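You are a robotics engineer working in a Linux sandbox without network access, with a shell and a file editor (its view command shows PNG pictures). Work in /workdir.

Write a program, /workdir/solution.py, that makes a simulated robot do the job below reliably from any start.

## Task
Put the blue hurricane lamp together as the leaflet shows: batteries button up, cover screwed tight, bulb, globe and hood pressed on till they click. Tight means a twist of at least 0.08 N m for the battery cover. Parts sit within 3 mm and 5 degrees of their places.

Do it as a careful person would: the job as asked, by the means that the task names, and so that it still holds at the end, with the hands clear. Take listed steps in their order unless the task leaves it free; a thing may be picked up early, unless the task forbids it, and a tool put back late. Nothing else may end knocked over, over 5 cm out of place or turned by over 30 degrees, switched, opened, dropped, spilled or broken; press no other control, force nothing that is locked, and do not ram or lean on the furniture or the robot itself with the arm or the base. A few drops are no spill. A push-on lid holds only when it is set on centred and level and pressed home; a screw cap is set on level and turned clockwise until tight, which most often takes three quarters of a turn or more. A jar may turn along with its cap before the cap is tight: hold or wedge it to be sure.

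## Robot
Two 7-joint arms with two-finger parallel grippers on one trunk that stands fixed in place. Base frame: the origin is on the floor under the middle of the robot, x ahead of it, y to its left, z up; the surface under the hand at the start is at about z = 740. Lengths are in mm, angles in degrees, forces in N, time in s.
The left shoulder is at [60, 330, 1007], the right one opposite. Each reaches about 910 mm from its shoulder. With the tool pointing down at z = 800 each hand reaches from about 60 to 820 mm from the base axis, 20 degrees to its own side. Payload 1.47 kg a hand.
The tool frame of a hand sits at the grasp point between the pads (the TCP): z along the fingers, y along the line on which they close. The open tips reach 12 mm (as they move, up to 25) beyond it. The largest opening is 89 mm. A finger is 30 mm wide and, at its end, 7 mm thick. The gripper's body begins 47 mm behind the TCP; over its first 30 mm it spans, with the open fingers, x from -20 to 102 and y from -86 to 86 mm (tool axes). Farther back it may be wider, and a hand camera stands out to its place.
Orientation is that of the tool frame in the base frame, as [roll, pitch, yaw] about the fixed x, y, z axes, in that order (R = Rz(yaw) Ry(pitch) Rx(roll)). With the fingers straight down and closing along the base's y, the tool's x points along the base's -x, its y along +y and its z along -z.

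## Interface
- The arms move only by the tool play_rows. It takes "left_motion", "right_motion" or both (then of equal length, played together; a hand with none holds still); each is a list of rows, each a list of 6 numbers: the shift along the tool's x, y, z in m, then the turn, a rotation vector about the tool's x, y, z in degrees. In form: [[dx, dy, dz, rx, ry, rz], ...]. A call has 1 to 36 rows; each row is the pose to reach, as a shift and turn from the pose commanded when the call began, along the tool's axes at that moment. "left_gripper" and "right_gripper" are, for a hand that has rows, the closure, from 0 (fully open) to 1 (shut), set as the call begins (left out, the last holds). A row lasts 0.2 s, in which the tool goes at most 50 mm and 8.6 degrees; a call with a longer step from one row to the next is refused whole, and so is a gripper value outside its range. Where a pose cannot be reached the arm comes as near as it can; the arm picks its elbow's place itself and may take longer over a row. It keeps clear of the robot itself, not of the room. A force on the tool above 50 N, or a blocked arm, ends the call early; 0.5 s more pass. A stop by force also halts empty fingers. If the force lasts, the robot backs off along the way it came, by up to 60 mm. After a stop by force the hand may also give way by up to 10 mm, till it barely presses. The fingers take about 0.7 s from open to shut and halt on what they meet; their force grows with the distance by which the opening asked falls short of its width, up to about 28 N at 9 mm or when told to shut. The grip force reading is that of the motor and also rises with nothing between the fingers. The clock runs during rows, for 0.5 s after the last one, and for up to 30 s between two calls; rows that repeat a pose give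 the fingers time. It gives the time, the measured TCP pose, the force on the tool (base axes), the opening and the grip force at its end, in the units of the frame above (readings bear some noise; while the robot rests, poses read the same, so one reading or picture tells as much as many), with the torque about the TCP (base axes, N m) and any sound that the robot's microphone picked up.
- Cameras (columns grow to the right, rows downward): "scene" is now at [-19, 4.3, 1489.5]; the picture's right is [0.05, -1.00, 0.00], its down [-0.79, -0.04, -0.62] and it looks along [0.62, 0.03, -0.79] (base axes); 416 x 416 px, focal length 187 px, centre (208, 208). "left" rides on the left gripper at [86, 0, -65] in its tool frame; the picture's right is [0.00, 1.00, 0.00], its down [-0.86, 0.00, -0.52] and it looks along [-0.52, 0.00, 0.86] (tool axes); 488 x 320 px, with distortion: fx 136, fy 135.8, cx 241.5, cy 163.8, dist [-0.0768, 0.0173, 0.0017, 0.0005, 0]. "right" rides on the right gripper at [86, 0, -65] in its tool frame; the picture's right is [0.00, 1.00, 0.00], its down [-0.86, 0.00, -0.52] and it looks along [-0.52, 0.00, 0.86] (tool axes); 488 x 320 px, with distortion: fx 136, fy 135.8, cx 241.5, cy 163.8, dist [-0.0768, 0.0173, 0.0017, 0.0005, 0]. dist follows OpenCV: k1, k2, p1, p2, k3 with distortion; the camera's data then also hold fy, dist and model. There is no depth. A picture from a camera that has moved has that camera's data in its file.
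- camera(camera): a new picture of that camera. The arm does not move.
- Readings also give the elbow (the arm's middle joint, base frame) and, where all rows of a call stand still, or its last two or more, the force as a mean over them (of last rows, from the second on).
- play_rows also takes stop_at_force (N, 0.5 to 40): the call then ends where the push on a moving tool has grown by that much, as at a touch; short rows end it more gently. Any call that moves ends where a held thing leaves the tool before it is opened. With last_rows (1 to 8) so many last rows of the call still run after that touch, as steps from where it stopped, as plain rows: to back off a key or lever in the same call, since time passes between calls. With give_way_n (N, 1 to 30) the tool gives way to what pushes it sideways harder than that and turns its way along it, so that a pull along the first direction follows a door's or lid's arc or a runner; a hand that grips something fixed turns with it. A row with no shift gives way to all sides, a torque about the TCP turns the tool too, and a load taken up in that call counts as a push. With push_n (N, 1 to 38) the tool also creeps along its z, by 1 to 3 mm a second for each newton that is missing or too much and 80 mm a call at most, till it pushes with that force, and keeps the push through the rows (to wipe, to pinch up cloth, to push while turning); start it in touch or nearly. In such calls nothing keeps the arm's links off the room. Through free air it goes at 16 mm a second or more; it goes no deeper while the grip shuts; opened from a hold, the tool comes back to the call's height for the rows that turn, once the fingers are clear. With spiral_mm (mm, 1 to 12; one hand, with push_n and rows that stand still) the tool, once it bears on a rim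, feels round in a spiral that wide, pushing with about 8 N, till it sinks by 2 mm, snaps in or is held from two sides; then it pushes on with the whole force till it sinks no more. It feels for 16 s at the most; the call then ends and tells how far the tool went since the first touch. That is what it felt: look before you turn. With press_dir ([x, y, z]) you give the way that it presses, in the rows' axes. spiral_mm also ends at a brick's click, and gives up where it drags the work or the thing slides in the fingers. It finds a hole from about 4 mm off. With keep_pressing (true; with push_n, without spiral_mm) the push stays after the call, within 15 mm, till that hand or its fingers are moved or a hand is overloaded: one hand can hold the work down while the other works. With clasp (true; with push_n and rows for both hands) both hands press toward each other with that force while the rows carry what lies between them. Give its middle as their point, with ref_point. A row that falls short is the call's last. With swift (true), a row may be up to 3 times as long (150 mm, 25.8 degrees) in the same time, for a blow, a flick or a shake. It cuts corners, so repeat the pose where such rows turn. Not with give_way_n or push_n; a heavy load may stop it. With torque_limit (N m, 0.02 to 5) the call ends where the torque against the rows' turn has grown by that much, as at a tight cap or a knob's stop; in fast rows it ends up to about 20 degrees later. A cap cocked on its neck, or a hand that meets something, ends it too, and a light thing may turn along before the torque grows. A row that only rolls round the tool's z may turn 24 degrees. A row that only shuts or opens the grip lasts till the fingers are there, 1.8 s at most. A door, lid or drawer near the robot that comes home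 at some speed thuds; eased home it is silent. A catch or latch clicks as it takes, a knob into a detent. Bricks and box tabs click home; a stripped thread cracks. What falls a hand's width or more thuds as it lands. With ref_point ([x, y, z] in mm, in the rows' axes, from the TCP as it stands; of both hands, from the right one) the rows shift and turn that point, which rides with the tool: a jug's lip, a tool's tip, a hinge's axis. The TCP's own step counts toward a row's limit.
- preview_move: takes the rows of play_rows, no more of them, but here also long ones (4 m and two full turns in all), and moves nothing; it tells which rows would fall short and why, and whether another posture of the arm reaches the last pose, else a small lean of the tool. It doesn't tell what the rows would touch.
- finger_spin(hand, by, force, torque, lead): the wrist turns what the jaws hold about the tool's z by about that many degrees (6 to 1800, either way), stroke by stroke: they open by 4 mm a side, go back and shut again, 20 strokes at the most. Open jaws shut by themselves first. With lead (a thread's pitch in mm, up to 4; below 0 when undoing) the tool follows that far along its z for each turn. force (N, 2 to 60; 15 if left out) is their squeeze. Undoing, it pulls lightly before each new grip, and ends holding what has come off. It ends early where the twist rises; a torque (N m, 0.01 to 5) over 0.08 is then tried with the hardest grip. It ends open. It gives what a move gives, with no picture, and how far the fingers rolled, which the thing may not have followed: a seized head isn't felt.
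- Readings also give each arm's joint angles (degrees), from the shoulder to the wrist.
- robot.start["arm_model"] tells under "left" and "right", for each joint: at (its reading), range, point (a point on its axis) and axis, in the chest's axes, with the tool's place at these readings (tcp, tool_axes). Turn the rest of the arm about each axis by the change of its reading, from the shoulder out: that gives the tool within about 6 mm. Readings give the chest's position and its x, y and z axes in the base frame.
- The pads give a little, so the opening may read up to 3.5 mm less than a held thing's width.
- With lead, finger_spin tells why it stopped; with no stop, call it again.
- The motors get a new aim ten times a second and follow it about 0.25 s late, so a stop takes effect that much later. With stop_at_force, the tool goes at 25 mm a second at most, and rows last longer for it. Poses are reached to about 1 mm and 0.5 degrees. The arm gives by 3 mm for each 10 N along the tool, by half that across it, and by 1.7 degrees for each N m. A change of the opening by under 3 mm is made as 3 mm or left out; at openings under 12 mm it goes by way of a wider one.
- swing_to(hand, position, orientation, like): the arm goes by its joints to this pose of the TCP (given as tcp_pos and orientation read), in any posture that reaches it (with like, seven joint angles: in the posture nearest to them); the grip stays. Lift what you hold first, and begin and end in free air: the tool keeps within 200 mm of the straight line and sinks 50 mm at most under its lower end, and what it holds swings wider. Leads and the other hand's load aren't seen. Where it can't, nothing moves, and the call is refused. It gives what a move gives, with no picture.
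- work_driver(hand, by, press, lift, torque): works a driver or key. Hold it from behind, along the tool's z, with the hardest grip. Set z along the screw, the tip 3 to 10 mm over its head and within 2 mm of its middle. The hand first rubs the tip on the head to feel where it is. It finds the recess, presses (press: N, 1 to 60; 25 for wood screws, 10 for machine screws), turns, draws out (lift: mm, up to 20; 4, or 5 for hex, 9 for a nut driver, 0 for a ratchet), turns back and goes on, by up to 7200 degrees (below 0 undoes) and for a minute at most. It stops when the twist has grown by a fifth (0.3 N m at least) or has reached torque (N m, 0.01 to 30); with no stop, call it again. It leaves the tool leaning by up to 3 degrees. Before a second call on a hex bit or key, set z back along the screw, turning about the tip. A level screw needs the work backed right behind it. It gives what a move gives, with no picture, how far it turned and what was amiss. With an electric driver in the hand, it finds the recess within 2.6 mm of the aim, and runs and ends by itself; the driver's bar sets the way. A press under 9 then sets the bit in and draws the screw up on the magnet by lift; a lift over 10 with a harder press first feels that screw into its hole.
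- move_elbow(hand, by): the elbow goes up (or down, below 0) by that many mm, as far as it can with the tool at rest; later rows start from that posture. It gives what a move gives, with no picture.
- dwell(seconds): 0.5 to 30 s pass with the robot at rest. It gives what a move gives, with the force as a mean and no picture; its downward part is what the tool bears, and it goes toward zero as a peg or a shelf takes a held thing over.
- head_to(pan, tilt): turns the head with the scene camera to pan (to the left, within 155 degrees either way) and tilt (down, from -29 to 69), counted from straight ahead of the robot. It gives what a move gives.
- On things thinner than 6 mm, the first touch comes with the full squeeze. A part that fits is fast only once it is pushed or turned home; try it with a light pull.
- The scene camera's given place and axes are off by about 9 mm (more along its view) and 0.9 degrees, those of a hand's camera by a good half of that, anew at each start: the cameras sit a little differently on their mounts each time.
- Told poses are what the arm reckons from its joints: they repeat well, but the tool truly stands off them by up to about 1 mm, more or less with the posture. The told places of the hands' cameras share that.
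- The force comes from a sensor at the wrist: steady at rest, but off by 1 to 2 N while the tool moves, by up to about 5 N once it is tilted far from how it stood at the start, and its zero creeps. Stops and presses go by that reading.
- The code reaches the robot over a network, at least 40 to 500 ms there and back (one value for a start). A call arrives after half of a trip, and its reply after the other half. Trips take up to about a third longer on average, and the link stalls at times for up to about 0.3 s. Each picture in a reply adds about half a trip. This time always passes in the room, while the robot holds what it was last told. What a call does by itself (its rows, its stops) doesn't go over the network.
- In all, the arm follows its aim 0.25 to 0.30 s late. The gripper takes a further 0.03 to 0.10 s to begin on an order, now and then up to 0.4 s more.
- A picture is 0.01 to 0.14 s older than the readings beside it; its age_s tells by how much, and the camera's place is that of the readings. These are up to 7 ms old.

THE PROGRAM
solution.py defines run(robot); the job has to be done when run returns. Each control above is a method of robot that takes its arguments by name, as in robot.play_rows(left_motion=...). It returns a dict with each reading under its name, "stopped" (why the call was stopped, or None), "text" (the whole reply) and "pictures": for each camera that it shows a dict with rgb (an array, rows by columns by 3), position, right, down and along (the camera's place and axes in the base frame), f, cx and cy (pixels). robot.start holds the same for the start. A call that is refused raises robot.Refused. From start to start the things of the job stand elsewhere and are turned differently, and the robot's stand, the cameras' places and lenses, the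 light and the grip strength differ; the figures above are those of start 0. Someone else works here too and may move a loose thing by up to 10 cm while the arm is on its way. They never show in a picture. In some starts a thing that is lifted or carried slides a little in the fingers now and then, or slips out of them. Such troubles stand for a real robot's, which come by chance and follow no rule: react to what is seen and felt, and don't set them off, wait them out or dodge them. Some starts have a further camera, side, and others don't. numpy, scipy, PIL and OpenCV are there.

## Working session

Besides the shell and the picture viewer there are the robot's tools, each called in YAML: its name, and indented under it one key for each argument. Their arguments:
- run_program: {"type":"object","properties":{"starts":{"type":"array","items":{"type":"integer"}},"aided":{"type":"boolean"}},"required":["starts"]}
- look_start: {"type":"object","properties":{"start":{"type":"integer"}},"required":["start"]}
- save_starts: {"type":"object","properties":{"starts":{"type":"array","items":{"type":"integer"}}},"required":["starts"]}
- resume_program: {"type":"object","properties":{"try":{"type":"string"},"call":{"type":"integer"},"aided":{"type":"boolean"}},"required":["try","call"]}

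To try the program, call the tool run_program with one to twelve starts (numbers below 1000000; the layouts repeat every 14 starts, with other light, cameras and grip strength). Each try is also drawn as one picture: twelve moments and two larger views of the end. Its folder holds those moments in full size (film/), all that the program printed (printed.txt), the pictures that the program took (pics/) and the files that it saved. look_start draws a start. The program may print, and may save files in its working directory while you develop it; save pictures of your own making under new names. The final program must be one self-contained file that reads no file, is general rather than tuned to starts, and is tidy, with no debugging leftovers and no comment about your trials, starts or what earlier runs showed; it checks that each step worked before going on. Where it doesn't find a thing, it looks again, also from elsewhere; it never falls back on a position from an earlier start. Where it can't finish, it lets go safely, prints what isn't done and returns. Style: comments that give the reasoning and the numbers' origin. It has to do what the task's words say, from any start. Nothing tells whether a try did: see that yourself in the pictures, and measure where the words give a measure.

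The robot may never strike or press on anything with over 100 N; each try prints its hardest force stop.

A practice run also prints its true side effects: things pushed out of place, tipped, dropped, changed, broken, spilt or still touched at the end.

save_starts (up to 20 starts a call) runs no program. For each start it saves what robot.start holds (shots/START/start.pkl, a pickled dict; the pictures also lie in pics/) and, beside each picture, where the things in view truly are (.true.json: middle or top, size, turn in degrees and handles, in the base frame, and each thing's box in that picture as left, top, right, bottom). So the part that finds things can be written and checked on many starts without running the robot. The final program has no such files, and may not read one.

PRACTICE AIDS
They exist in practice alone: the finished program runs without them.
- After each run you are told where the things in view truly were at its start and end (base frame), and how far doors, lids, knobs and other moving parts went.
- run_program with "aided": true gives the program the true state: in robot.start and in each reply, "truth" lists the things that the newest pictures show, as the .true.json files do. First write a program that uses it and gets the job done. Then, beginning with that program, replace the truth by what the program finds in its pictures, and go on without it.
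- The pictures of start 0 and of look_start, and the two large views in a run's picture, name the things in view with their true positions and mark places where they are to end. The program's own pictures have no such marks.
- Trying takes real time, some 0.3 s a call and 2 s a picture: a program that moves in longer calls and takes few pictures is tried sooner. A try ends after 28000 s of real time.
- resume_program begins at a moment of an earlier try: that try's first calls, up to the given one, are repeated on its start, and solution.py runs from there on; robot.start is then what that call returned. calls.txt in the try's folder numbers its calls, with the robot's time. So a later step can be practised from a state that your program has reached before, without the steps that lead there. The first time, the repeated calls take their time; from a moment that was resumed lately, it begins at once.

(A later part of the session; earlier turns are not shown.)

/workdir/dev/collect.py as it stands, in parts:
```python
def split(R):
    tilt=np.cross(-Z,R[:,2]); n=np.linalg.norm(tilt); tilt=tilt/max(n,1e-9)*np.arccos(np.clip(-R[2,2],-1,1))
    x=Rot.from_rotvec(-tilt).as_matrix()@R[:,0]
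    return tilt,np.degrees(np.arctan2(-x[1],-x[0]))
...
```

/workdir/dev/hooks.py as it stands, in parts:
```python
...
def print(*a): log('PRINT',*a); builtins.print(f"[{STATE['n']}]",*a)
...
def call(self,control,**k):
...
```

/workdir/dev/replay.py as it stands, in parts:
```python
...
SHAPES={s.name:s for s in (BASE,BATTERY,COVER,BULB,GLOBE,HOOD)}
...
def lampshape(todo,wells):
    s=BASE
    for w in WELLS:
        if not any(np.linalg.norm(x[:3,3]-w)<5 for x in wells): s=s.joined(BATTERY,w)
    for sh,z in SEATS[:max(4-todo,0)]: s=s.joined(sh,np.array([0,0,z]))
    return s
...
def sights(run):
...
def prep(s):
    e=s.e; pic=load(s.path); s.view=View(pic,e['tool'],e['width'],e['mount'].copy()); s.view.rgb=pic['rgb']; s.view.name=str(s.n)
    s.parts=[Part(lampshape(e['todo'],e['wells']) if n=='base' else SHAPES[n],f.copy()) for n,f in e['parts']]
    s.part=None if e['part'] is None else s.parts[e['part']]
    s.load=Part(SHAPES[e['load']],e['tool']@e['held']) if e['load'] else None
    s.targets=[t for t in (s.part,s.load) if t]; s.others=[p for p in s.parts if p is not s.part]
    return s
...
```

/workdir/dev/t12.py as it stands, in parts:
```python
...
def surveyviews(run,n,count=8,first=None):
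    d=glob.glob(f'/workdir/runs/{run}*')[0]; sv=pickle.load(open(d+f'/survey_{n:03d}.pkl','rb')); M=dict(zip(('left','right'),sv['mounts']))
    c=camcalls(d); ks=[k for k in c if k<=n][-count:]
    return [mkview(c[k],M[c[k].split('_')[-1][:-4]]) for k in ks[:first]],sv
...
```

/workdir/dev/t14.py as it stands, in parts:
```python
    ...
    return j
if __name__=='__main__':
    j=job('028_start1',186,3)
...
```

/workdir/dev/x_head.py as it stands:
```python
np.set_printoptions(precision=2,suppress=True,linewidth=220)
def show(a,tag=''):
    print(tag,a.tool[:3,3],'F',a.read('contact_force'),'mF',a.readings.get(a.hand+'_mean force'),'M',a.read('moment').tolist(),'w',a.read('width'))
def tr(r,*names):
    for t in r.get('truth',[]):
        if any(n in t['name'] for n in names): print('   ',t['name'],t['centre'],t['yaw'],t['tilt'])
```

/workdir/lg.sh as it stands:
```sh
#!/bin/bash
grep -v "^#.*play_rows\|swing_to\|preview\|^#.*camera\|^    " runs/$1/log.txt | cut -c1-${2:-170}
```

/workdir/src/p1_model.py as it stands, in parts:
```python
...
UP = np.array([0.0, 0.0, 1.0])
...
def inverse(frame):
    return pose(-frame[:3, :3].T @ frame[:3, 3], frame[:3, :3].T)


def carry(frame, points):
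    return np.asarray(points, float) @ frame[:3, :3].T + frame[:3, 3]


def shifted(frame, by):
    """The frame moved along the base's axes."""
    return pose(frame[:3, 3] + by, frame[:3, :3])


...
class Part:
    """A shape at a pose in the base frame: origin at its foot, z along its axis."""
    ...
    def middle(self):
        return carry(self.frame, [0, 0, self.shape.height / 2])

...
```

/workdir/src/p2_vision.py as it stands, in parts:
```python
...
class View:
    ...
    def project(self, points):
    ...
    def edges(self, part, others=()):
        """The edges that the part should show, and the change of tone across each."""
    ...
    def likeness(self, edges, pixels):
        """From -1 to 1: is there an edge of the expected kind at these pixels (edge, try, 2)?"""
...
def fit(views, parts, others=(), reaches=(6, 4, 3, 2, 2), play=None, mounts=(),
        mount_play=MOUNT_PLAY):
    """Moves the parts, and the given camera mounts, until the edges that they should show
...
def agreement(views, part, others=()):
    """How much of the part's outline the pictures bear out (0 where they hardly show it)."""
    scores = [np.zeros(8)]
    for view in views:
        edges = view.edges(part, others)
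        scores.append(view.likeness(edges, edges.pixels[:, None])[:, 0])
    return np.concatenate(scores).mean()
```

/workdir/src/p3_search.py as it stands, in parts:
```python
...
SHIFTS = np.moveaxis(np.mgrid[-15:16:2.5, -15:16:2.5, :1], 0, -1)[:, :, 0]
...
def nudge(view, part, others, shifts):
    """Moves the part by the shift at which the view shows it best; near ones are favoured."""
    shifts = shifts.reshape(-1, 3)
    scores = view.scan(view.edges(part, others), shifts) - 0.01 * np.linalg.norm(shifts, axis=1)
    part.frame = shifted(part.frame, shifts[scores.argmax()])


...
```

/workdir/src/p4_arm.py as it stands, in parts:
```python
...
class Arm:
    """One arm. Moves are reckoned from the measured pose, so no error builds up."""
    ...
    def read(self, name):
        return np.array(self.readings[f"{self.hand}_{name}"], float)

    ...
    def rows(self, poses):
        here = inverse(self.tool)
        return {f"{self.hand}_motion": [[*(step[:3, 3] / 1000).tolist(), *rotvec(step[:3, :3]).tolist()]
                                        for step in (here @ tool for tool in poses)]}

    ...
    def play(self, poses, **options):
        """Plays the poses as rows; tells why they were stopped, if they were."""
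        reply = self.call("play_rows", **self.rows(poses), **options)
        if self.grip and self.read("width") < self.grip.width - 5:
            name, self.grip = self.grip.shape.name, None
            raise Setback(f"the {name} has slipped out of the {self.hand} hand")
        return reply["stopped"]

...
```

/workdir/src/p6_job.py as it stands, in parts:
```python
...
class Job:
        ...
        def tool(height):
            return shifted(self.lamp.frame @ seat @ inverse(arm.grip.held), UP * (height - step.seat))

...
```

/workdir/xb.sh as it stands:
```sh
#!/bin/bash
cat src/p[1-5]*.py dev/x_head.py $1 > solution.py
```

```bash
cd /workdir; grep -B14 -A3 "globe has slipped" runs/032_start103/log.txt | cut -c1-230; grep "globe \[" runs/032_start103/log.txt; echo; ./lg.sh 032_start106 170 | sed 's/mount.*//' | grep -A70 "FASTEN cover"; grep "bulb \[" runs/032_start106/log.txt
```

```text
  preview right 15 every row is in reach
CHOOSE globe right grip 1 cost 0.7+1.0 pick [435.  -74.1 778.9] tw -49 put [548.1  96.8 870.7] tw -19 0.1s
#176 356.1 r play_rows [1, 0.1216216216216216] at [ 379.9 -330.  1089.9] F [ 0.3  0.  -0.3] w 78.0 j [  1 -31  -1 125   0  85 -90] el 1286 
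#177 361.4 r play_rows [23] at [435.4 -74.2 838. ] F [-0.2  0.3 -0.3] w 78.0 j [  7  27  14 108  25  74  39] el 1245 
#178 361.4 r camera [] at [435.4 -74.2 838. ] F [-0.2  0.3 -0.3] w 78.0 j [  7  27  14 108  25  74  39] el 1245 
  sight globe moved [1.8 3.2 0. ] 1.4 agree 0.67 err [-0.4 -1.6  0. ] at [425, -61, 769] y61 tilt 90/90 mount [ 0.3 -2.7 -6.1]
#179 362.8 r play_rows [2] at [437.2 -69.9 839.3] F [-0.1  0.2 -0.2] w 78.0 j [  8  28  15 106  24  75  39] el 1243 
#180 366.0 r play_rows [13, 5] at [437.1 -69.2 778.9] F [ 0.   0.3 -0.2] w 78.0 j [  9  34  14 107  24  69  36] el 1220 
#181 367.6 r play_rows [1, 1.0] at [437.  -69.3 778.9] F [ 0.1  0.2 -0.2] w 57.1 j [  9  34  14 107  24  69  36] el 1220 
#182 368.9 r play_rows [3] at [436.8 -69.2 819.2] F [-0.2  0.6 -0.7] w 56.3 j [  8  30  14 106  24  73  38] el 1236 
#183 368.9 r camera [] at [436.8 -69.2 819.2] F [-0.2  0.6 -0.7] w 56.3 j [  8  30  14 106  24  73  38] el 1236 
  held globe moved [0. 0. 0.] [0. 0. 0.] agree 0.37 err [-0.2 -0.2  2.3] at [424, -62, 807] y60 tilt 90/90 TRUEHELD [-3.4 -0.3 18.8]
  preview right 6 every row is in reach
#185 371.1 r play_rows [23] at [439.4 -65.7 959.9] F [0.  0.2 0.1] w 0.0 j [  7  18  15 100  25  89  44] el 1271 ['heard: thud', 'stopped in row 6 (right hand): the held thing left the tool; the commanded pose is now the measured 
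PRINT Setback: the globe has slipped out of the right hand.
#186 372.6 l play_rows [4] at [ 380.1  480.4 1090.4] F [-0.6  0.6  0.4] w 77.7 j [ -20  -24   -4  120   -2   84 -114] el 1296 
#187 373.4 l swing_to [] at [ 380.1  480.4 1090.4] F [-0.7  0.4  0.3] w 77.7 j [ -20  -24   -4  120   -2   84 -114] el 1296 ['heard: thud, thud']
#188 374.5 l play_rows [1, 0.0] at [ 380.1  480.4 1090.4] F [-0.6  0.4  0.3] w 88.7 j [ -20  -24   -4  120   -2   84 -114] el 1296 
    globe [662.5 341.6 769. ] tilt 90 head -47
    globe [843.6 725.1 769. ] tilt 90 head 6
    globe [843.7 725.2 769. ] tilt 90 head 6
    globe [844.  725.1 769. ] tilt 90 head 6
    globe [844.  724.9 769. ] tilt 90 head 5
    globe [843.8 725.1 769. ] tilt 90 head 6

FASTEN cover gap 6.4 -> -0.9 True
CHOOSE bulb right grip 19 cost 1.6+2.2 pick [ 762.5 -121.5  770.5] tw 62 put [386.7  18.2 774.5] tw -88 2.9s
  sight bulb moved [-1.4 -0.6  0. ] 1.2 agree 0.72 err [ 1.2 -0.8  0.2] at [762, -113, 751] y-31 tilt 88/88 
PRINT Setback: the right hand has missed the bulb.
SURVEY 9s cpu [array([  0.8,  -3. , -13.6,  -0.2,  -0.2,   0.1]), array([-5.2, -0.9, -2.3,  0.3, -0.1, -0.6])]
PRINT Setback: neither hand can take the bulb as it lies.
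SURVEY 7s cpu [array([  0.8,  -3. , -13.6,  -0.2,  -0.2,   0.1]), array([-5.2, -0.9, -2.3,  0.3, -0.1, -0.6])]
PRINT Setback: neither hand can take the bulb as it lies.
SURVEY 8s cpu [array([  0.8,  -3. , -13.6,  -0.2,  -0.2,   0.1]), array([-5.2, -0.9, -2.3,  0.3, -0.1, -0.6])]
CHOOSE bulb left grip 14 cost 1.6+1.8 pick [707.8 619.6 770.7] tw -38 put [407.5 -72.5 774.7] tw -13 2.0s
  sight bulb moved [ 4.9 -0.4  0. ] 2.0 agree 0.52  
  held bulb moved [0. 0. 0.] [0. 0. 0.] agree 0.12  TRUEHELD 
  held bulb moved [0. 0. 0.] [0. 0. 0.] agree 0.17  TRUEHELD 
CHOOSE bulb right grip 1 cost 0.7+1.0 pick [397.3 -55.9 771.6] tw 63 put [545.   75.5 867. ] tw -34 0.1s
  sight bulb moved [-7.6 15.5  0. ] 1.5 agree 0.53  
  held bulb moved [0. 0. 0.] [0. 0. 0.] agree 0.12  TRUEHELD 
  sight base moved [2.1 0.9 0. ] 0.0 agree 0.41 err [2.1 0.8 0. ] at [564, 81, 760] y-31 tilt 0/0 
  held bulb moved [0. 0. 0.] [0. 0. 0.] agree 0.17 err [-1054.7  1237.2   909.5] at [1619, -1156, 11] y30 tilt 88/0 TRUEHELD [-1049.7  1531.5   182.3]
  sight base moved [-0.9 -0.5  0. ] 0.1 agree 0.49 err [1.3 0.3 0. ] at [564, 81, 760] y-31 tilt 0/0 
  held bulb moved [0. 0. 0.] [0. 0. 0.] agree -0.00 err [-1053.1  1238.4   862.3] at [1619, -1156, 11] y30 tilt 88/0 TRUEHELD [-1024.4  1524.2   149. ]
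FASTEN bulb gap 23.6 -> 23.6 False
PRINT The bulb has not gone home; lining it up again.
  sight base moved [0.4 0.4 0. ] 0.0 agree 0.45 err [1.7 0.7 0. ] at [564, 81, 760] y-31 tilt 0/0 
  held bulb moved [0. 0. 0.] [0. 0. 0.] agree 0.07 err [-1053.9  1236.4   909.3] at [1619, -1156, 11] y30 tilt 88/0 TRUEHELD [-1053.4  1527.9   179.9]
  sight base moved [-0.5 -0.1  0. ] 0.1 agree 0.49 err [1.2 0.5 0. ] at [564, 81, 760] y-31 tilt 0/0 
  held bulb moved [0. 0. 0.] [0. 0. 0.] agree -0.05 err [-1053.6  1237.6   862.1] at [1619, -1156, 11] y30 tilt 88/0 TRUEHELD [-1026.9  1522.9   139.3]
FASTEN bulb gap 23.4 -> 23.4 False
PRINT The bulb has not gone home; lining it up again.
  sight base moved [0.7 0.  0. ] 0.0 agree 0.46 err [1.9 0.6 0. ] at [564, 81, 760] y-31 tilt 0/0 
  held bulb moved [0. 0. 0.] [0. 0. 0.] agree 0.03 err [-1053.6  1238.1   909.4] at [1619, -1156, 11] y30 tilt 88/0 TRUEHELD [-1053.9  1528.8   179.8]
  sight base moved [-0.5 -0.3  0. ] 0.0 agree 0.47 err [1.5 0.3 0. ] at [564, 81, 760] y-31 tilt 0/0 
  held bulb moved [0. 0. 0.] [0. 0. 0.] agree -0.04 err [-1052.4  1237.4   862. ] at [1619, -1156, 11] y30 tilt 88/0 TRUEHELD [-1033.9  1517.1   138.8]
FASTEN bulb gap 23.3 -> 23.3 False
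PRINT The bulb has not gone home; lining it up again.
PRINT Setback: the bulb won't go home.
  held bulb moved [0. 0. 0.] [0. 0. 0.] agree 0.19  TRUEHELD 
SURVEY 7s cpu [array([  0.9,  -3.2, -13. ,  -0.2,  -0.2,   0.1]), array([-5.1, -3.6, -1.2,  0.3, -0.1, -0.6])]
CHOOSE bulb right grip 1 cost 0.6+1.0 pick [429.  -66.3 771.6] tw -27 put [550.   67.2 867. ] tw 9 0.1s
  sight bulb moved [ 0.7 -2.3  0. ] 3.0 agree 0.55  
  held bulb moved [0. 0. 0.] [0. 0. 0.] agree 0.15  TRUEHELD 
  sight base moved [ 1.9  0.2 -0. ] -0.0 agree 0.44 err [ 1.7  0.5 -0. ] at [564, 81, 760] y-31 tilt 0/0 
  held bulb moved [0. 0. 0.] [0. 0. 0.] agree 0.28 err [-1056.3  1237.9   910.6] at [1619, -1156, 11] y30 tilt 88/0 TRUEHELD [-789.9 1623.5  494. ]
  sight base moved [-0.5  0.2  0. ] 0.0 agree 0.44 err [ 1.2  0.7 -0. ] at [564, 81, 760] y-31 tilt 0/0 
  held bulb moved [0. 0. 0.] [0. 0. 0.] agree 0.06 err [-1052.8  1237.5   864.9] at [1619, -1156, 11] y30 tilt 88/0 TRUEHELD [-758.9 1617.3  470.8]
FASTEN bulb gap 25.5 -> 25.5 False
PRINT The bulb has not gone home; lining it up again.
  sight base moved [ 0.5 -0.5  0. ] 0.0 agree 0.48 err [ 1.7  0.2 -0. ] at [564, 81, 760] y-31 tilt 0/0 
  held bulb moved [0. 0. 0.] [0. 0. 0.] agree 0.12  TRUEHELD 
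  sight base moved [-0.8  0.9  0. ] -0.0 agree 0.41 err [0.9 1.1 0. ] at [564, 81, 760] y-31 tilt 0/0 
  held bulb moved [0. 0. 0.] [0. 0. 0.] agree 0.08 err [-1053.5  1237.3   864.1] at [1619, -1156, 11] y30 tilt 88/0 TRUEHELD [-754.  1619.9  469. ]
FASTEN bulb gap 25.3 -> 25.3 False
PRINT The bulb has not gone home; lining it up again.
  sight base moved [0.4 0.1 0. ] 0.0 agree 0.46 err [1.3 1.1 0. ] at [564, 81, 760] y-31 tilt 0/0 
  held bulb moved [0. 0. 0.] [0. 0. 0.] agree 0.24 err [-1054.5  1238.4   909.6] at [1619, -1156, 11] y30 tilt 88/1 TRUEHELD [-782.4 1624.6  498.2]
  sight base moved [-0.3  0.   0. ] -0.0 agree 0.48 err [1.  1.1 0. ] at [564, 81, 760] y-31 tilt 0/0 
  held bulb moved [0. 0. 0.] [0. 0. 0.] agree 0.14 err [-1053.3  1238.6   863.2] at [1619, -1156, 11] y30 tilt 88/0 TRUEHELD [-756.8 1617.9  473.1]
FASTEN bulb gap 24.5 -> 24.5 False
PRINT The bulb has not gone home; lining it up again.
PRINT Setback: the bulb won't go home.
  held bulb moved [0. 0. 0.] [0. 0. 0.] agree 0.17  TRUEHELD 
SURVEY 7s cpu [array([  0.9,  -3.2, -13. ,  -0.2,  -0.2,   0.1]), array([-5.1, -3.6, -1.2,  0.3, -0.1, -0.6])]
CHOOSE bulb left grip 14 cost 3.5+2.0 pick [498.    6.9 770.7] tw 129 put [384.5 -48.5 774.7] tw -79 2.1s
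  sight bulb moved [-0.3  3.   0. ] 2.4 agree 0.52  
PRINT Setback: the bulb has slipped out of the left hand.
SURVEY 9s cpu [array([  0.9,  -3.4, -12.2,  -0.2,  -0.2,   0.1]), array([-5.1, -3.6, -1.2,  0.3, -0.1, -0.6])]
CHOOSE bulb right grip 6 cost 6.0+1.8 pick [501.1  -1.1 767.5] tw 49 put [413.8  10.7 771.5] tw 16 2.4s
  sight bulb moved [1.2 2.1 0. ] -1.0 agree 0.48  
  held bulb moved [0. 0. 0.] [0. 0. 0.] agree 0.24  TRUEHELD 
  held bulb moved [0. 0. 0.] [0. 0. 0.] agree 0.27  TRUEHELD 
PRINT Not done: bulb, globe, hood
    bulb [ 765.1 -113.4  751.2] tilt 88 head 72
    bulb [556.7 563.1 751.2] tilt 88 head -3
    bulb [556.3 562.8 751.2] tilt 88 head -1
    bulb [704.9 620.1 751.2] tilt 88 head 170
    bulb [412.2 -66.2 751.2] tilt 88 head -0
    bulb [497.8   4.  751.2] tilt 88 head -94
    bulb [501.6   7.4 751.2] tilt 88 head -94
```

```bash
cd /workdir && grep -B10 -A4 "missed the bulb" runs/032_start106/log.txt | cut -c1-220;  grep -B8 -A1 "missed the bulb" runs/032_start111/log.txt | cut -c1-220; grep -h -A3 "CHOOSE globe" runs/032_start103/log.txt | grep CHOOSE; ls runs/032_start106/fit_1[23]*
```

```text
  preview right 18 every row is in reach
CHOOSE bulb right grip 19 cost 1.6+2.2 pick [ 762.5 -121.5  770.5] tw 62 put [386.7  18.2 774.5] tw -88 2.9s
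#127 321.3 r play_rows [1, 0.5495495495495495] at [ 379.8 -329.8 1090.2] F [-0.4 -0.1 -0.3] w 39.6 j [  1 -30  -1 125   0  86 -90] el 1286 
#128 326.1 r play_rows [19] at [ 762.4 -121.   842.6] F [ 0.  -0.5  0.3] w 39.6 j [  8  54   6  61  17  55 -70] el 1137 
#129 326.1 r camera [] at [ 762.4 -121.   842.6] F [ 0.  -0.5  0.3] w 39.6 j [  8  54   6  61  17  55 -70] el 1137 
  sight bulb moved [-1.4 -0.6  0. ] 1.2 agree 0.72 err [ 1.2 -0.8  0.2] at [762, -113, 751] y-31 tilt 88/88 mount [-5.2 -0.9 -2.3]
#130 328.3 r play_rows [2] at [ 760.8 -122.4  842.5] F [-0.6 -0.4  0. ] w 39.6 j [  8  54   6  61  17  56 -71] el 1137 
#131 332.3 r play_rows [15, 5] at [ 760.7 -121.8  771.2] F [-0.4 -0.8 -0.4] w 39.6 j [  8  60   7  62  17  50 -73] el 1106 ['heard: thud, thud']
#132 333.9 r play_rows [1, 1.0] at [ 760.8 -121.9  771.2] F [-0.4 -0.6 -0.2] w 0.0 j [  8  60   7  62  17  50 -73] el 1106 
#133 335.5 r play_rows [1, 0.5495495495495495] at [ 760.8 -121.9  771.3] F [-0.5 -0.8 -0.1] w 40.0 j [  8  60   7  62  17  50 -73] el 1106 
PRINT Setback: the right hand has missed the bulb.
#134 337.4 l play_rows [4] at [ 380.   479.9 1090.1] F [ 0.1 -0.6 -0.5] w 47.6 j [ -21  -24   -3  120   -2   84 -114] el 1296 
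#135 338.6 l swing_to [] at [ 380.   479.9 1090.1] F [-0.1 -0.2 -0.3] w 47.6 j [ -21  -24   -3  120   -1   84 -114] el 1296 
#136 340.2 l play_rows [1, 0.0] at [ 380.   480.  1090.1] F [-0.2 -0.5 -0.4] w 88.4 j [ -21  -24   -3  120   -1   84 -114] el 1296 
#137 345.4 r play_rows [21] at [ 380.6 -330.4 1089.6] F [-0.4 -0.1  0.1] w 40.0 j [  0 -30   0 125   0  86 -90] el 1287 
#148 305.3 l play_rows [1, 0.5495495495495495] at [ 379.8  479.8 1089.9] F [ 0.2 -0.2 -0.4] w 40.0 j [ -21  -24   -3  120   -1   84 -114] el 1296 
#149 309.6 l play_rows [18] at [653.8 223.  843. ] F [-2.2 -2.6 -0.1] w 40.0 j [ 16  23  -7 129  -9 -10  12] el 1256 
#150 309.6 l camera [] at [653.8 223.  843. ] F [-2.2 -2.6 -0.1] w 40.0 j [ 16  23  -7 129  -9 -10  12] el 1256 
  sight bulb moved [-0.1 -3.6  0. ] -3.0 agree 0.68 err [ 0.7 -0.5  0.2] at [671, 220, 751] y-85 tilt 88/88 mount [ 5.5 -6.5  3.3]
#151 311.0 l play_rows [2] at [655.1 223.1 843.4] F [-1.8 -3.   0.1] w 40.0 j [  8  23  -1 128 -13 -10  10] el 1256 
#152 314.7 l play_rows [15, 5] at [655.6 222.7 771.6] F [-2.  -2.8 -0.4] w 40.0 j [ 12  35  -4 126 -10 -19   9] el 1218 
#153 315.9 l play_rows [1, 1.0] at [655.6 222.6 771.5] F [-2.  -2.6 -0.4] w 0.0 j [ 12  35  -4 126 -10 -19   9] el 1218 
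#154 317.2 l play_rows [1, 0.5495495495495495] at [655.6 222.6 771.5] F [-2.  -2.8 -0.1] w 40.0 j [ 12  35  -4 126 -10 -19   9] el 1218 
PRINT Setback: the left hand has missed the bulb.
#155 322.5 l play_rows [23] at [ 376.9  478.2 1089.2] F [ 0.2 -0.1 -0.4] w 40.0 j [ -52  -27   21  121    9   84 -124] el 1290 
CHOOSE globe left grip 11 cost 1.2+1.9 pick [661.5 342.6 778. ] tw -55 put [420.8 -65.3 782. ] tw 21 2.9s
CHOOSE globe right grip 1 cost 0.7+1.0 pick [435.  -74.1 778.9] tw -49 put [548.1  96.8 870.7] tw -19 0.1s
runs/032_start106/fit_129.jpg
```

```bash
cd /workdir && cat > dev/x4.py <<'E'
def run(robot):
    a=Arm(robot,'right'); show(a,'start')
    for k in range(14):
        a.play([shifted(a.tool,-5*UP)],stop_at_force=5)
        r=a.call('camera',camera='right'); print(k,r['clock'],a.tool[:3,3],a.readings.get('heard')); tr(r,'lamp bulb')
E
./xb.sh dev/x4.py
```

```text
(no output)
```

resume_program:
  try: "032_start106"
  call: 130
  aided: true

```text
start 106: the program crashed; ended at 330 s after 2 calls; force stops 0; side effects: none; picture: runs/033_start106/film.png
truly, at the start (base frame, mm): lamp base middle [562.0, 77.0, 760.0], turned -18.0 degrees; yellow battery middle [408.0, 273.0, 770.0], turned 144.0 degrees; yellow battery middle [598.0, 328.0, 770.0], turned 155.0 degrees; yellow battery middle [614.0, 202.0, 770.0], turned 41.0 degrees; battery cover middle [430.0, -75.0, 773.0], turned -37.0 degrees; lamp bulb middle [762.0, -113.0, 751.0], turned -31.0 degrees; lamp globe middle [415.0, 155.0, 769.0], turned 134.0 degrees; lamp hood middle [622.0, -88.0, 763.0], turned 2.0 degrees; driftwood stick middle [590.0, 505.0, 747.0], turned 1.0 degrees; driftwood stick middle [600.0, 565.0, 747.0], turned -2.0 degrees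; leaflet middle [844.0, 185.0, 873.0], turned -89.0 degrees; driftwood stick middle [620.0, 625.0, 747.0], turned -2.0 degrees; bulb holder middle [680.0, 40.0, 748.0], turned -90.0 degrees
truly, at the end (base frame, mm): lamp base middle [564.0, 81.0, 760.0], turned -31.0 degrees; yellow battery middle [575.0, 100.0, 777.0], turned -141.0 degrees; yellow battery middle [542.0, 81.0, 777.0], turned 154.0 degrees; yellow battery middle [574.0, 62.0, 777.0], turned -19.0 degrees; battery cover middle [564.0, 81.0, 803.0], turned -21.0 degrees; lamp bulb middle [762.0, -113.0, 751.0], turned -31.0 degrees; lamp globe middle [415.0, 155.0, 769.0], turned 134.0 degrees; lamp hood middle [622.0, -88.0, 763.0], turned 2.0 degrees; bulb holder middle [680.0, 40.0, 748.0], turned -90.0 degrees; leaflet middle [844.0, 185.0, 873.0], turned -89.0 degrees; driftwood stick middle [590.0, 505.0, 747.0], turned 1.0 degrees; driftwood stick middle [600.0, 565.0, 747.0], turned -2.0 degrees; driftwood stick middle [620.0, 625.0, 747.0], turned -2.0 degrees
start [ 760.9 -122.5  842.6] F [-0.6 -0.4  0. ] mF None M [0.06, -0.08, -0.03] w 39.6
Traceback (most recent call last):
  File "solution.py", line 941, in run
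    r=a.call('camera',camera='right'); print(k,r['clock'],a.tool[:3,3],a.readings.get('heard')); tr(r,'lamp bulb')
                                               ~^^^^^^^^^
KeyError: 'clock'
```

```bash
cd /workdir && sed -i "s/r\['clock'\]/a.readings['clock']/" dev/x4.py && ./xb.sh dev/x4.py
```

```text
(no output)
```

resume_program:
  try: "032_start106"
  call: 130
  aided: true

```text
start 106: the program ran to its end; ended at 355 s after 28 calls; force stops 0; side effects: lamp bulb on the floor; picture: runs/034_start106/film.png
truly, at the start (base frame, mm): lamp base middle [562.0, 77.0, 760.0], turned -18.0 degrees; yellow battery middle [408.0, 273.0, 770.0], turned 144.0 degrees; yellow battery middle [598.0, 328.0, 770.0], turned 155.0 degrees; yellow battery middle [614.0, 202.0, 770.0], turned 41.0 degrees; battery cover middle [430.0, -75.0, 773.0], turned -37.0 degrees; lamp bulb middle [762.0, -113.0, 751.0], turned -31.0 degrees; lamp globe middle [415.0, 155.0, 769.0], turned 134.0 degrees; lamp hood middle [622.0, -88.0, 763.0], turned 2.0 degrees; driftwood stick middle [590.0, 505.0, 747.0], turned 1.0 degrees; driftwood stick middle [600.0, 565.0, 747.0], turned -2.0 degrees; leaflet middle [844.0, 185.0, 873.0], turned -89.0 degrees; driftwood stick middle [620.0, 625.0, 747.0], turned -2.0 degrees; bulb holder middle [680.0, 40.0, 748.0], turned -90.0 degrees
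truly, at the end (base frame, mm): lamp base middle [564.0, 81.0, 760.0], turned -31.0 degrees; battery cover middle [564.0, 81.0, 803.0], turned -21.0 degrees; lamp globe middle [415.0, 155.0, 769.0], turned 134.0 degrees; lamp hood middle [622.0, -88.0, 763.0], turned 2.0 degrees; bulb holder middle [680.0, 40.0, 748.0], turned -90.0 degrees; leaflet middle [844.0, 185.0, 873.0], turned -89.0 degrees; driftwood stick middle [590.0, 505.0, 747.0], turned 1.0 degrees; driftwood stick middle [600.0, 565.0, 747.0], turned -2.0 degrees; driftwood stick middle [620.0, 625.0, 747.0], turned -2.0 degrees
start [ 760.9 -122.5  842.6] F [-0.6 -0.4  0. ] mF None M [0.06, -0.08, -0.03] w 39.6
0 329.5 [ 760.9 -122.2  837.5] None
    lamp bulb [762.0, -113.0, 751.0] -31.0 88
1 331.4 [ 761.  -122.1  832.9] None
    lamp bulb [762.0, -113.0, 751.0] -31.0 88
2 333.4 [ 761.1 -122.   827.8] None
    lamp bulb [762.0, -113.0, 751.0] -31.0 88
3 335.3 [ 760.4 -122.7  823. ] None
    lamp bulb [762.0, -113.0, 751.0] -31.0 88
4 337.2 [ 761.  -122.2  818.2] None
    lamp bulb [761.0, -230.0, 748.0] -149.0 73
5 339.1 [ 761.1 -122.3  812.9] thud, thud
6 341.1 [ 760.7 -122.6  807.9] thud, thud
7 343.0 [ 760.4 -122.7  802.8] thud, thud
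8 344.9 [ 760.4 -122.8  798.1] thud, thud
9 346.8 [ 760.6 -122.5  793.2] thud, thud
10 348.7 [ 760.8 -122.4  787.9] thud, thud
11 350.6 [ 760.7 -122.6  783. ] thud, thud
12 352.5 [ 760.7 -122.6  777.5] thud, thud
13 354.5 [ 760.9 -122.6  773.2] thud, thud
```

```bash
cd /workdir && cat runs/034_start106/printed.txt | head -40
```

```text
start [ 760.9 -122.5  842.6] F [-0.6 -0.4  0. ] mF None M [0.06, -0.08, -0.03] w 39.6
0 329.5 [ 760.9 -122.2  837.5] None
    lamp bulb [762.0, -113.0, 751.0] -31.0 88
1 331.4 [ 761.  -122.1  832.9] None
    lamp bulb [762.0, -113.0, 751.0] -31.0 88
2 333.4 [ 761.1 -122.   827.8] None
    lamp bulb [762.0, -113.0, 751.0] -31.0 88
3 335.3 [ 760.4 -122.7  823. ] None
    lamp bulb [762.0, -113.0, 751.0] -31.0 88
4 337.2 [ 761.  -122.2  818.2] None
    lamp bulb [761.0, -230.0, 748.0] -149.0 73
5 339.1 [ 761.1 -122.3  812.9] thud, thud
6 341.1 [ 760.7 -122.6  807.9] thud, thud
7 343.0 [ 760.4 -122.7  802.8] thud, thud
8 344.9 [ 760.4 -122.8  798.1] thud, thud
9 346.8 [ 760.6 -122.5  793.2] thud, thud
10 348.7 [ 760.8 -122.4  787.9] thud, thud
11 350.6 [ 760.7 -122.6  783. ] thud, thud
12 352.5 [ 760.7 -122.6  777.5] thud, thud
13 354.5 [ 760.9 -122.6  773.2] thud, thud
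```

```bash
cd /workdir && for f in runs/0{23,28,30,31,32}*/log.txt; do grep -B7 "has slipped" $f | grep "^#\|slipped" | grep -v camera | tail -n 12 | awk -v f=$f '/^#/{match($0,/at \[[^]]*\]/); a=substr($0,RSTART,RLENGTH); match($0,/ w [0-9.]*/); w=substr($0,RSTART,RLENGTH); s=""; if(match($0,/stopped in row [0-9]*/)) s=substr($0,RSTART,RLENGTH); printf "%s %s %s%s %s | ",$1,$2,a,w,s} /slipped/{print f,$4}'; done | sed 's/runs.//;s/.log.txt//' | cut -c1-330
cat > dev/x5.py <<'E'
def run(robot):
    a=Arm(robot,'right'); show(a,'start')
    for k in range(14):
        r=a.call('play_rows',**a.rows([shifted(a.tool,12*UP)])); s=r['stopped']
        r=a.call('camera',camera='right'); print(k,a.readings['clock'],a.tool[:3,3],a.read('width'),a.read('grip_force'),s); tr(r,'lamp globe')
        if s: break
    for k in range(8):
        r=a.call('camera',camera='scene'); tr(r,'lamp globe')
E
./xb.sh dev/x5.py
```

```text
#61 124.1 at [710.5 421.  842.5] w 48.0  | #62 126.3 at [711.1 420.4 804.6] w 48.0  | #63 127.6 at [711.1 420.3 804.7] w 32.5  | #64 128.9 at [710.8 420.3 844.3] w 0.0 stopped in row 3 | 023_start2 battery
#126 243.0 at [420.  274.8 804.4] w 48.0  | #127 244.2 at [420.  274.8 804.6] w 32.8  | #128 245.4 at [420.7 274.2 845.1] w 32.8  | #131 247.4 at [482.6 271.6 890.2] w 0.0 stopped in row 5 | 023_start2 battery
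#422 746.9 at [671.8 323.2 962.6] w 0.0 stopped in row 16 | 023_start2 cover
#121 220.7 at [418.5 274.7 843. ] w 47.6  | #123 221.9 at [419.3 273.4 841.9] w 47.6  | #124 224.2 at [419.9 274.  804.6] w 47.6  | #125 225.2 at [419.7 273.9 804.4] w 32.8  | #126 226.6 at [420.2 273.4 845.1] w 0.0 stopped in row 3 | 028_start2 battery
#73 147.4 at [629.8 228.4 803.9] w 47.6  | #74 149.0 at [629.4 228.3 804.5] w 32.8  | #75 150.5 at [629.6 228.2 844.2] w 32.8  | #78 153.4 at [601.9 190.6 891.6] w 0.0 stopped in row 5 | 028_start5 battery
#143 282.6 at [513.  311.3 804.7] w 48.0  | #144 284.0 at [513.  311.4 804.7] w 32.4  | #145 285.5 at [512.9 311.1 845.4] w 28.8  | #148 287.3 at [513.3 310.9 849.3] w 0.0 stopped in row 1 | 028_start5 battery
#60 126.2 at [471.4 315.1 804.2] w 47.7  | #61 127.9 at [471.2 315.6 804.3] w 32.5  | #62 129.3 at [471.6 314.8 844.6] w 32.5  | #65 131.7 at [490.1 284.9 891.1] w 0.0 stopped in row 4 | 030_start9 battery
#169 337.8 at [407.9 -52.2 850.1] w 48.0  | #171 339.5 at [410.2 -54.  849.5] w 48.0  | #172 341.7 at [409.9 -53.4 816. ] w 48.0  | #173 343.0 at [409.  -53.3 816.1] w 31.3  | #174 344.5 at [409.7 -53.2 856.5] w 0.0 stopped in row 3 | 030_start9 cover
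#37 73.9 at [546.5 248.3 804.3] w 47.6  | #38 75.1 at [546.2 248.3 804.9] w 32.8  | #39 76.4 at [546.3 247.9 845.1] w 33.2  | #42 77.4 at [546.3 247.9 852.8] w 0.0 stopped in row 1 | 031_start11 battery
#180 366.0 at [437.1 -69.2 778.9] w 78.0  | #181 367.6 at [437.  -69.3 778.9] w 57.1  | #182 368.9 at [436.8 -69.2 819.2] w 56.3  | #185 371.1 at [439.4 -65.7 959.9] w 0.0 stopped in row 6 | 032_start103 globe
#423 976.0 at [497.9   6.2 851.2] w 39.6  | #425 978.2 at [498.9  10.  851.2] w 39.6  | #426 982.6 at [498.5  10.2 771.2] w 39.6  | #427 984.2 at [498.6  10.  771.6] w 19.6  | #428 986.0 at [497.7   9.7 811.4] w 0.0 stopped in row 3 | 032_start106 bulb
#107 202.7 at [408.8 -52.7 817.1] w 47.5  | #108 204.1 at [408.8 -52.5 817.1] w 31.2  | #109 205.5 at [409.7 -53.  857.6] w 29.3  | #112 207.0 at [409.2 -52.8 862.8] w 0.0 stopped in row 1 | 032_start107 cover
```

resume_program:
  try: "032_start103"
  call: 181
  aided: true

```text
start 103: the program ran to its end; ended at 379 s after 26 calls; force stops 0; side effects: none; picture: runs/035_start103/film.png
truly, at the start (base frame, mm): lamp base middle [560.0, 100.0, 760.0], turned -90.0 degrees; yellow battery middle [632.0, 228.0, 770.0], turned 72.0 degrees; yellow battery middle [515.0, 311.0, 770.0], turned -161.0 degrees; yellow battery middle [574.0, 301.0, 770.0], turned 60.0 degrees; battery cover middle [558.0, -71.0, 773.0], turned -84.0 degrees; lamp bulb middle [462.0, 149.0, 751.0], turned -148.0 degrees; lamp globe middle [661.0, 341.0, 769.0], turned -137.0 degrees; lamp hood middle [354.0, 52.0, 763.0], turned -20.0 degrees; driftwood stick middle [590.0, 505.0, 747.0], turned 1.0 degrees; bulb holder middle [680.0, 40.0, 748.0], turned -90.0 degrees; driftwood stick middle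 [600.0, 565.0, 747.0], turned -2.0 degrees
truly, at the end (base frame, mm): lamp base middle [558.0, 103.0, 760.0], turned -108.0 degrees; yellow battery middle [553.0, 125.0, 777.0], turned 10.0 degrees; yellow battery middle [543.0, 89.0, 777.0], turned -103.0 degrees; yellow battery middle [579.0, 97.0, 777.0], turned 42.0 degrees; battery cover middle [558.0, 103.0, 803.0], turned -67.0 degrees; lamp bulb middle [558.0, 103.0, 850.0], turned -128.0 degrees; lamp globe middle [472.0, -40.0, 769.0], turned 68.0 degrees; lamp hood middle [354.0, 52.0, 763.0], turned -20.0 degrees; bulb holder middle [680.0, 40.0, 748.0], turned -90.0 degrees; driftwood stick middle [590.0, 505.0, 747.0], turned 1.0 degrees; driftwood stick middle [600.0, 565.0, 747.0], turned -2.0 degrees; driftwood stick middle [620.0, 625.0, 747.0], turned -2.0 degrees
start [436.7 -69.2 778.8] F [ 0.1  0.2 -0.2] mF [0.1, 0.39, -0.25] M [0.0, 0.05, 0.02] w 57.1
0 368.5 [437.5 -69.2 790.6] 57.1 27.5 None
    lamp globe [425.0, -62.0, 781.0] 61.0 90
1 369.5 [436.9 -69.3 803.1] 56.3 25.0 None
    lamp globe [424.0, -62.0, 791.0] 60.0 90
2 370.6 [436.7 -69.3 815.4] 56.3 25.0 None
    lamp globe [424.0, -62.0, 803.0] 60.0 90
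3 371.6 [436.9 -69.7 826.6] 56.3 24.5 None
    lamp globe [425.0, -63.0, 815.0] 60.0 90
4 372.7 [437.2 -70.3 838.2] 56.3 25.0 None
    lamp globe [425.0, -63.0, 826.0] 60.0 90
5 373.7 [437.6 -69.7 850.2] 56.3 24.4 None
    lamp globe [425.0, -63.0, 838.0] 60.0 90
6 374.8 [436.9 -70.  862.5] 56.3 24.6 None
    lamp globe [424.0, -63.0, 850.0] 60.0 90
7 375.9 [437.6 -69.8 874.3] 56.3 0.9 None
    lamp globe [470.0, -72.0, 783.0] 47.0 107
8 376.7 [438.2 -69.7 878.4] 0.0 22.1 stopped in row 1 (right hand): the held thing left the tool; the commanded pose is now the measured one
    lamp globe [470.0, -45.0, 769.0] 68.0 90
    lamp globe [471.0, -42.0, 769.0] 68.0 90
    lamp globe [472.0, -40.0, 769.0] 68.0 90
    lamp globe [472.0, -40.0, 769.0] 68.0 90
    lamp globe [472.0, -40.0, 769.0] 68.0 90
    lamp globe [472.0, -40.0, 769.0] 68.0 90
    lamp globe [472.0, -40.0, 769.0] 68.0 90
    lamp globe [472.0, -40.0, 769.0] 68.0 90
    lamp globe [472.0, -40.0, 769.0] 68.0 90
```

```bash
cd /workdir/dev && cat > t20.py <<'E'
from replay import *
import os
def sectors(views,p,known):
    S=[[],[],[]]
    for v in views:
        e=v.edges(p,known); l=v.likeness(e,e.pixels[:,None])[:,0]; z=carry(inverse(p.frame),e.points)[:,2]/p.shape.height
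        for k,m in enumerate([z<0.25,(z>=.25)&(z<=.8),z>.8]): S[k]+=list(l[m])
    return np.array([np.mean(s) if s else np.nan for s in S])
def inside(views,p,known):
    out=[]
    for v in views:
        m=np.zeros(v.size[::-1],np.uint8); cv2.fillConvexPoly(m,cv2.convexHull(v.project(p.hull).astype(np.int32)),1)
        m=(cv2.erode(m,np.ones((3,3),np.uint8))>0)&np.isinf(v.free); out+=list(v.tone[m])
    return np.median(out,axis=0)
if __name__=='__main__':
  res={}
  for d in sorted(glob.glob('/workdir/runs/03[012]*')+glob.glob('/workdir/runs/028*')):
    for n,s in sights(d).items():
        if s.e['load'] or s.e['part'] is None: continue
        if s.e['parts'][s.e['part']][0] not in sys.argv[1:]: continue
        prep(s); nudge(s.view,s.part,s.parts,SHIFTS); fit([s.view],[s.part],s.others)
        print(d[-12:],n,s.part.shape.name,round(agreement([s.view],s.part,s.parts),2),sectors([s.view],s.part,s.parts),inside([s.view],s.part,s.parts))
E
python3 t20.py bulb | awk '!(/030_start11/ && ++c>2)'
```

```text
s/028_start2 216 bulb 0.76 [0.92 0.87 0.83] [0.34 0.43 0.05]
s/028_start3 134 bulb 0.64 [0.79 0.79 0.83] [0.25 0.46 0.02]
s/028_start3 155 bulb 0.66 [0.78 0.78 0.8 ] [ 0.32  0.53 -0.  ]
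s/028_start4 236 bulb 0.75 [0.92 0.84 0.83] [0.32 0.44 0.05]
s/028_start6 173 bulb 0.72 [0.84 0.86 0.89] [ 0.42  0.53 -0.01]
s/028_start6 194 bulb 0.68 [0.81 0.8  0.77] [0.31 0.42 0.05]
/030_start10 169 bulb 0.72 [0.85 0.86 0.84] [0.29 0.47 0.02]
/030_start11 139 bulb 0.66 [0.8  0.77 0.79] [0.28 0.43 0.06]
/030_start11 185 bulb 0.66 [0.81 0.77 0.78] [0.3  0.43 0.05]
/030_start12 131 bulb 0.7 [0.86 0.83 0.79] [0.27 0.46 0.01]
/030_start13 163 bulb 0.71 [0.84 0.85 0.81] [ 0.32  0.55 -0.01]
s/030_start7 147 bulb 0.72 [0.85 0.85 0.87] [0.28 0.48 0.02]
s/030_start8 172 bulb 0.73 [0.85 0.86 0.87] [0.49 0.48 0.03]
s/030_start8 192 bulb 0.67 [0.77 0.77 0.79] [0.3  0.43 0.05]
s/030_start9 279 bulb 0.7 [0.85 0.81 0.82] [0.28 0.52 0.  ]
/031_start11 184 bulb 0.67 [0.82 0.77 0.78] [0.31 0.43 0.05]
/031_start11 205 bulb 0.71 [0.85 0.83 0.78] [0.33 0.41 0.06]
032_start100 168 bulb 0.74 [0.92 0.86 0.8 ] [0.33 0.42 0.05]
032_start101 129 bulb 0.7 [0.81 0.83 0.88] [0.27 0.54 0.02]
032_start101 151 bulb 0.74 [0.88 0.85 0.83] [0.33 0.49 0.04]
032_start101 254 bulb 0.71 [0.83 0.84 0.84] [0.32 0.53 0.  ]
032_start102 171 bulb 0.76 [0.92 0.86 0.87] [0.34 0.45 0.04]
032_start103 130 bulb 0.7 [0.81 0.85 0.84] [ 0.32  0.58 -0.02]
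032_start104 165 bulb 0.72 [0.85 0.84 0.88] [ 0.5   0.55 -0.02]
032_start104 186 bulb 0.72 [0.84 0.83 0.79] [0.35 0.44 0.05]
032_start105 142 bulb 0.72 [0.85 0.83 0.87] [0.31 0.48 0.02]
032_start106 129 bulb 0.72 [0.86 0.84 0.85] [0.44 0.44 0.03]
032_start106 242 bulb 0.52 [0.52 0.86 0.34] [0.13 0.44 0.  ]
032_start106 263 bulb 0.52 [0.62 0.84 0.08] [ 0.13  0.51 -0.02]
032_start106 342 bulb 0.55 [0.77 0.84 0.14] [0.07 0.37 0.03]
032_start106 424 bulb 0.51 [0.55 0.89 0.36] [0.09 0.43 0.01]
032_start106 468 bulb 0.48 [0.5  0.88 0.25] [ 0.08  0.44 -0.  ]
032_start107 177 bulb 0.67 [0.8  0.79 0.79] [0.28 0.47 0.02]
032_start108 168 bulb 0.72 [0.84 0.87 0.85] [0.32 0.48 0.01]
032_start110 129 bulb 0.67 [0.82 0.8  0.73] [0.21 0.46 0.02]
032_start111 150 bulb 0.68 [0.85 0.81 0.77] [ 0.3   0.56 -0.03]
032_start111 193 bulb 0.69 [0.82 0.81 0.84] [ 0.33  0.58 -0.03]
/032_start99 151 bulb 0.73 [0.83 0.89 0.89] [0.31 0.45 0.03]
```

```bash
cd /workdir/dev && python3 t20.py battery cover hood globe > /tmp/o.txt; python3 - <<'E'
import re,numpy as np
D={}
for l in open('/tmp/o.txt'):
    w=l.replace('[',' ').replace(']',' ').split(); D.setdefault(w[2],[]).append([float(x) for x in w[3:7]])
for k,v in D.items():
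    v=np.array(v); g=v[v[:,0]>.3]; print(k,len(g),'min',np.nanmin(g,0),'p10',np.nanpercentile(g,10,0).round(2),'bad',v[v[:,0]<=.3].max(0) if (v[:,0]<=.3).any() else '')
E
cat > t21.py <<'E'
from t12 import *
from t20 import sectors
D={}
for d in sorted(glob.glob('/workdir/runs/03[012]*')+glob.glob('/workdir/runs/028_start5')):
    for f in sorted(glob.glob(d+'/survey_*.pkl'))[:5]:
        n=int(f[-7:-4]); views,sv=surveyviews(d.split('/')[-1],n,8); P=[Part(SHAPES[k],fr) for k,fr in sv['parts']]
        if n>40: P[0]=Part(lampshape(len(P)-1,[]),P[0].frame) if len(P)<=5 else P[0]
        for p in P[n>40:]:
            a=agreement(views,p,P); s=sectors(views,p,P); D.setdefault(p.shape.name,[]).append([a,np.nanmin(s)])
            if np.nanmin(s)<.55: print(d[-12:],n,p.shape.name,p.middle.round(),round(a,2),s)
for k,v in D.items(): print(k,len(v),np.percentile(v,[0,10,50],0).T)
E
python3 t21.py
```

```text
battery 93 min [0.43 0.63 0.41 0.21] p10 [0.7  0.92 0.52 0.83] bad [0.07 0.23 0.04 0.12]
cover 27 min [0.62 0.81 0.58 0.62] p10 [0.68 0.88 0.66 0.69] bad [ 0.03  0.03  0.03 -0.01]
globe 22 min [0.58 0.4  0.69 0.8 ] p10 [0.64 0.56 0.76 0.81] bad [0.06 0.1  0.05 0.04]
hood 20 min [0.79 0.91 0.44 0.75] p10 [0.8  0.92 0.53 0.78] bad [-0.02 -0.05  0.05  0.01]
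032_start100 31 hood [747.   3. 763.] 0.87 [0.96 0.54 0.88]
032_start103 373 globe [844. 725. 769.] 0.36 [0.4  0.43 0.22]
032_start103 467 globe [844. 725. 769.] 0.37 [0.43 0.44 0.22]
032_start103 561 globe [844. 725. 769.] 0.36 [0.41 0.43 0.24]
032_start106 168 bulb [557. 563. 751.] 0.55 [0.6  0.77 0.48]
032_start106 203 bulb [556. 563. 751.] 0.52 [0.55 0.74 0.47]
032_start106 338 bulb [412. -66. 751.] 0.57 [0.49 0.83 0.49]
/032_start99 31 battery [803. 118. 770.] 0.62 [0.92 0.65 0.46]
base 21 [[0.78 0.79 0.81]
 [0.65 0.67 0.7 ]]
cover 34 [[0.8  0.82 0.85]
 [0.73 0.76 0.8 ]]
hood 52 [[0.79 0.86 0.87]
 [0.54 0.61 0.68]]
battery 81 [[0.62 0.74 0.77]
 [0.46 0.64 0.71]]
globe 49 [[0.36 0.8  0.85]
 [0.22 0.69 0.84]]
bulb 45 [[0.52 0.78 0.81]
 [0.47 0.8  0.84]]
```

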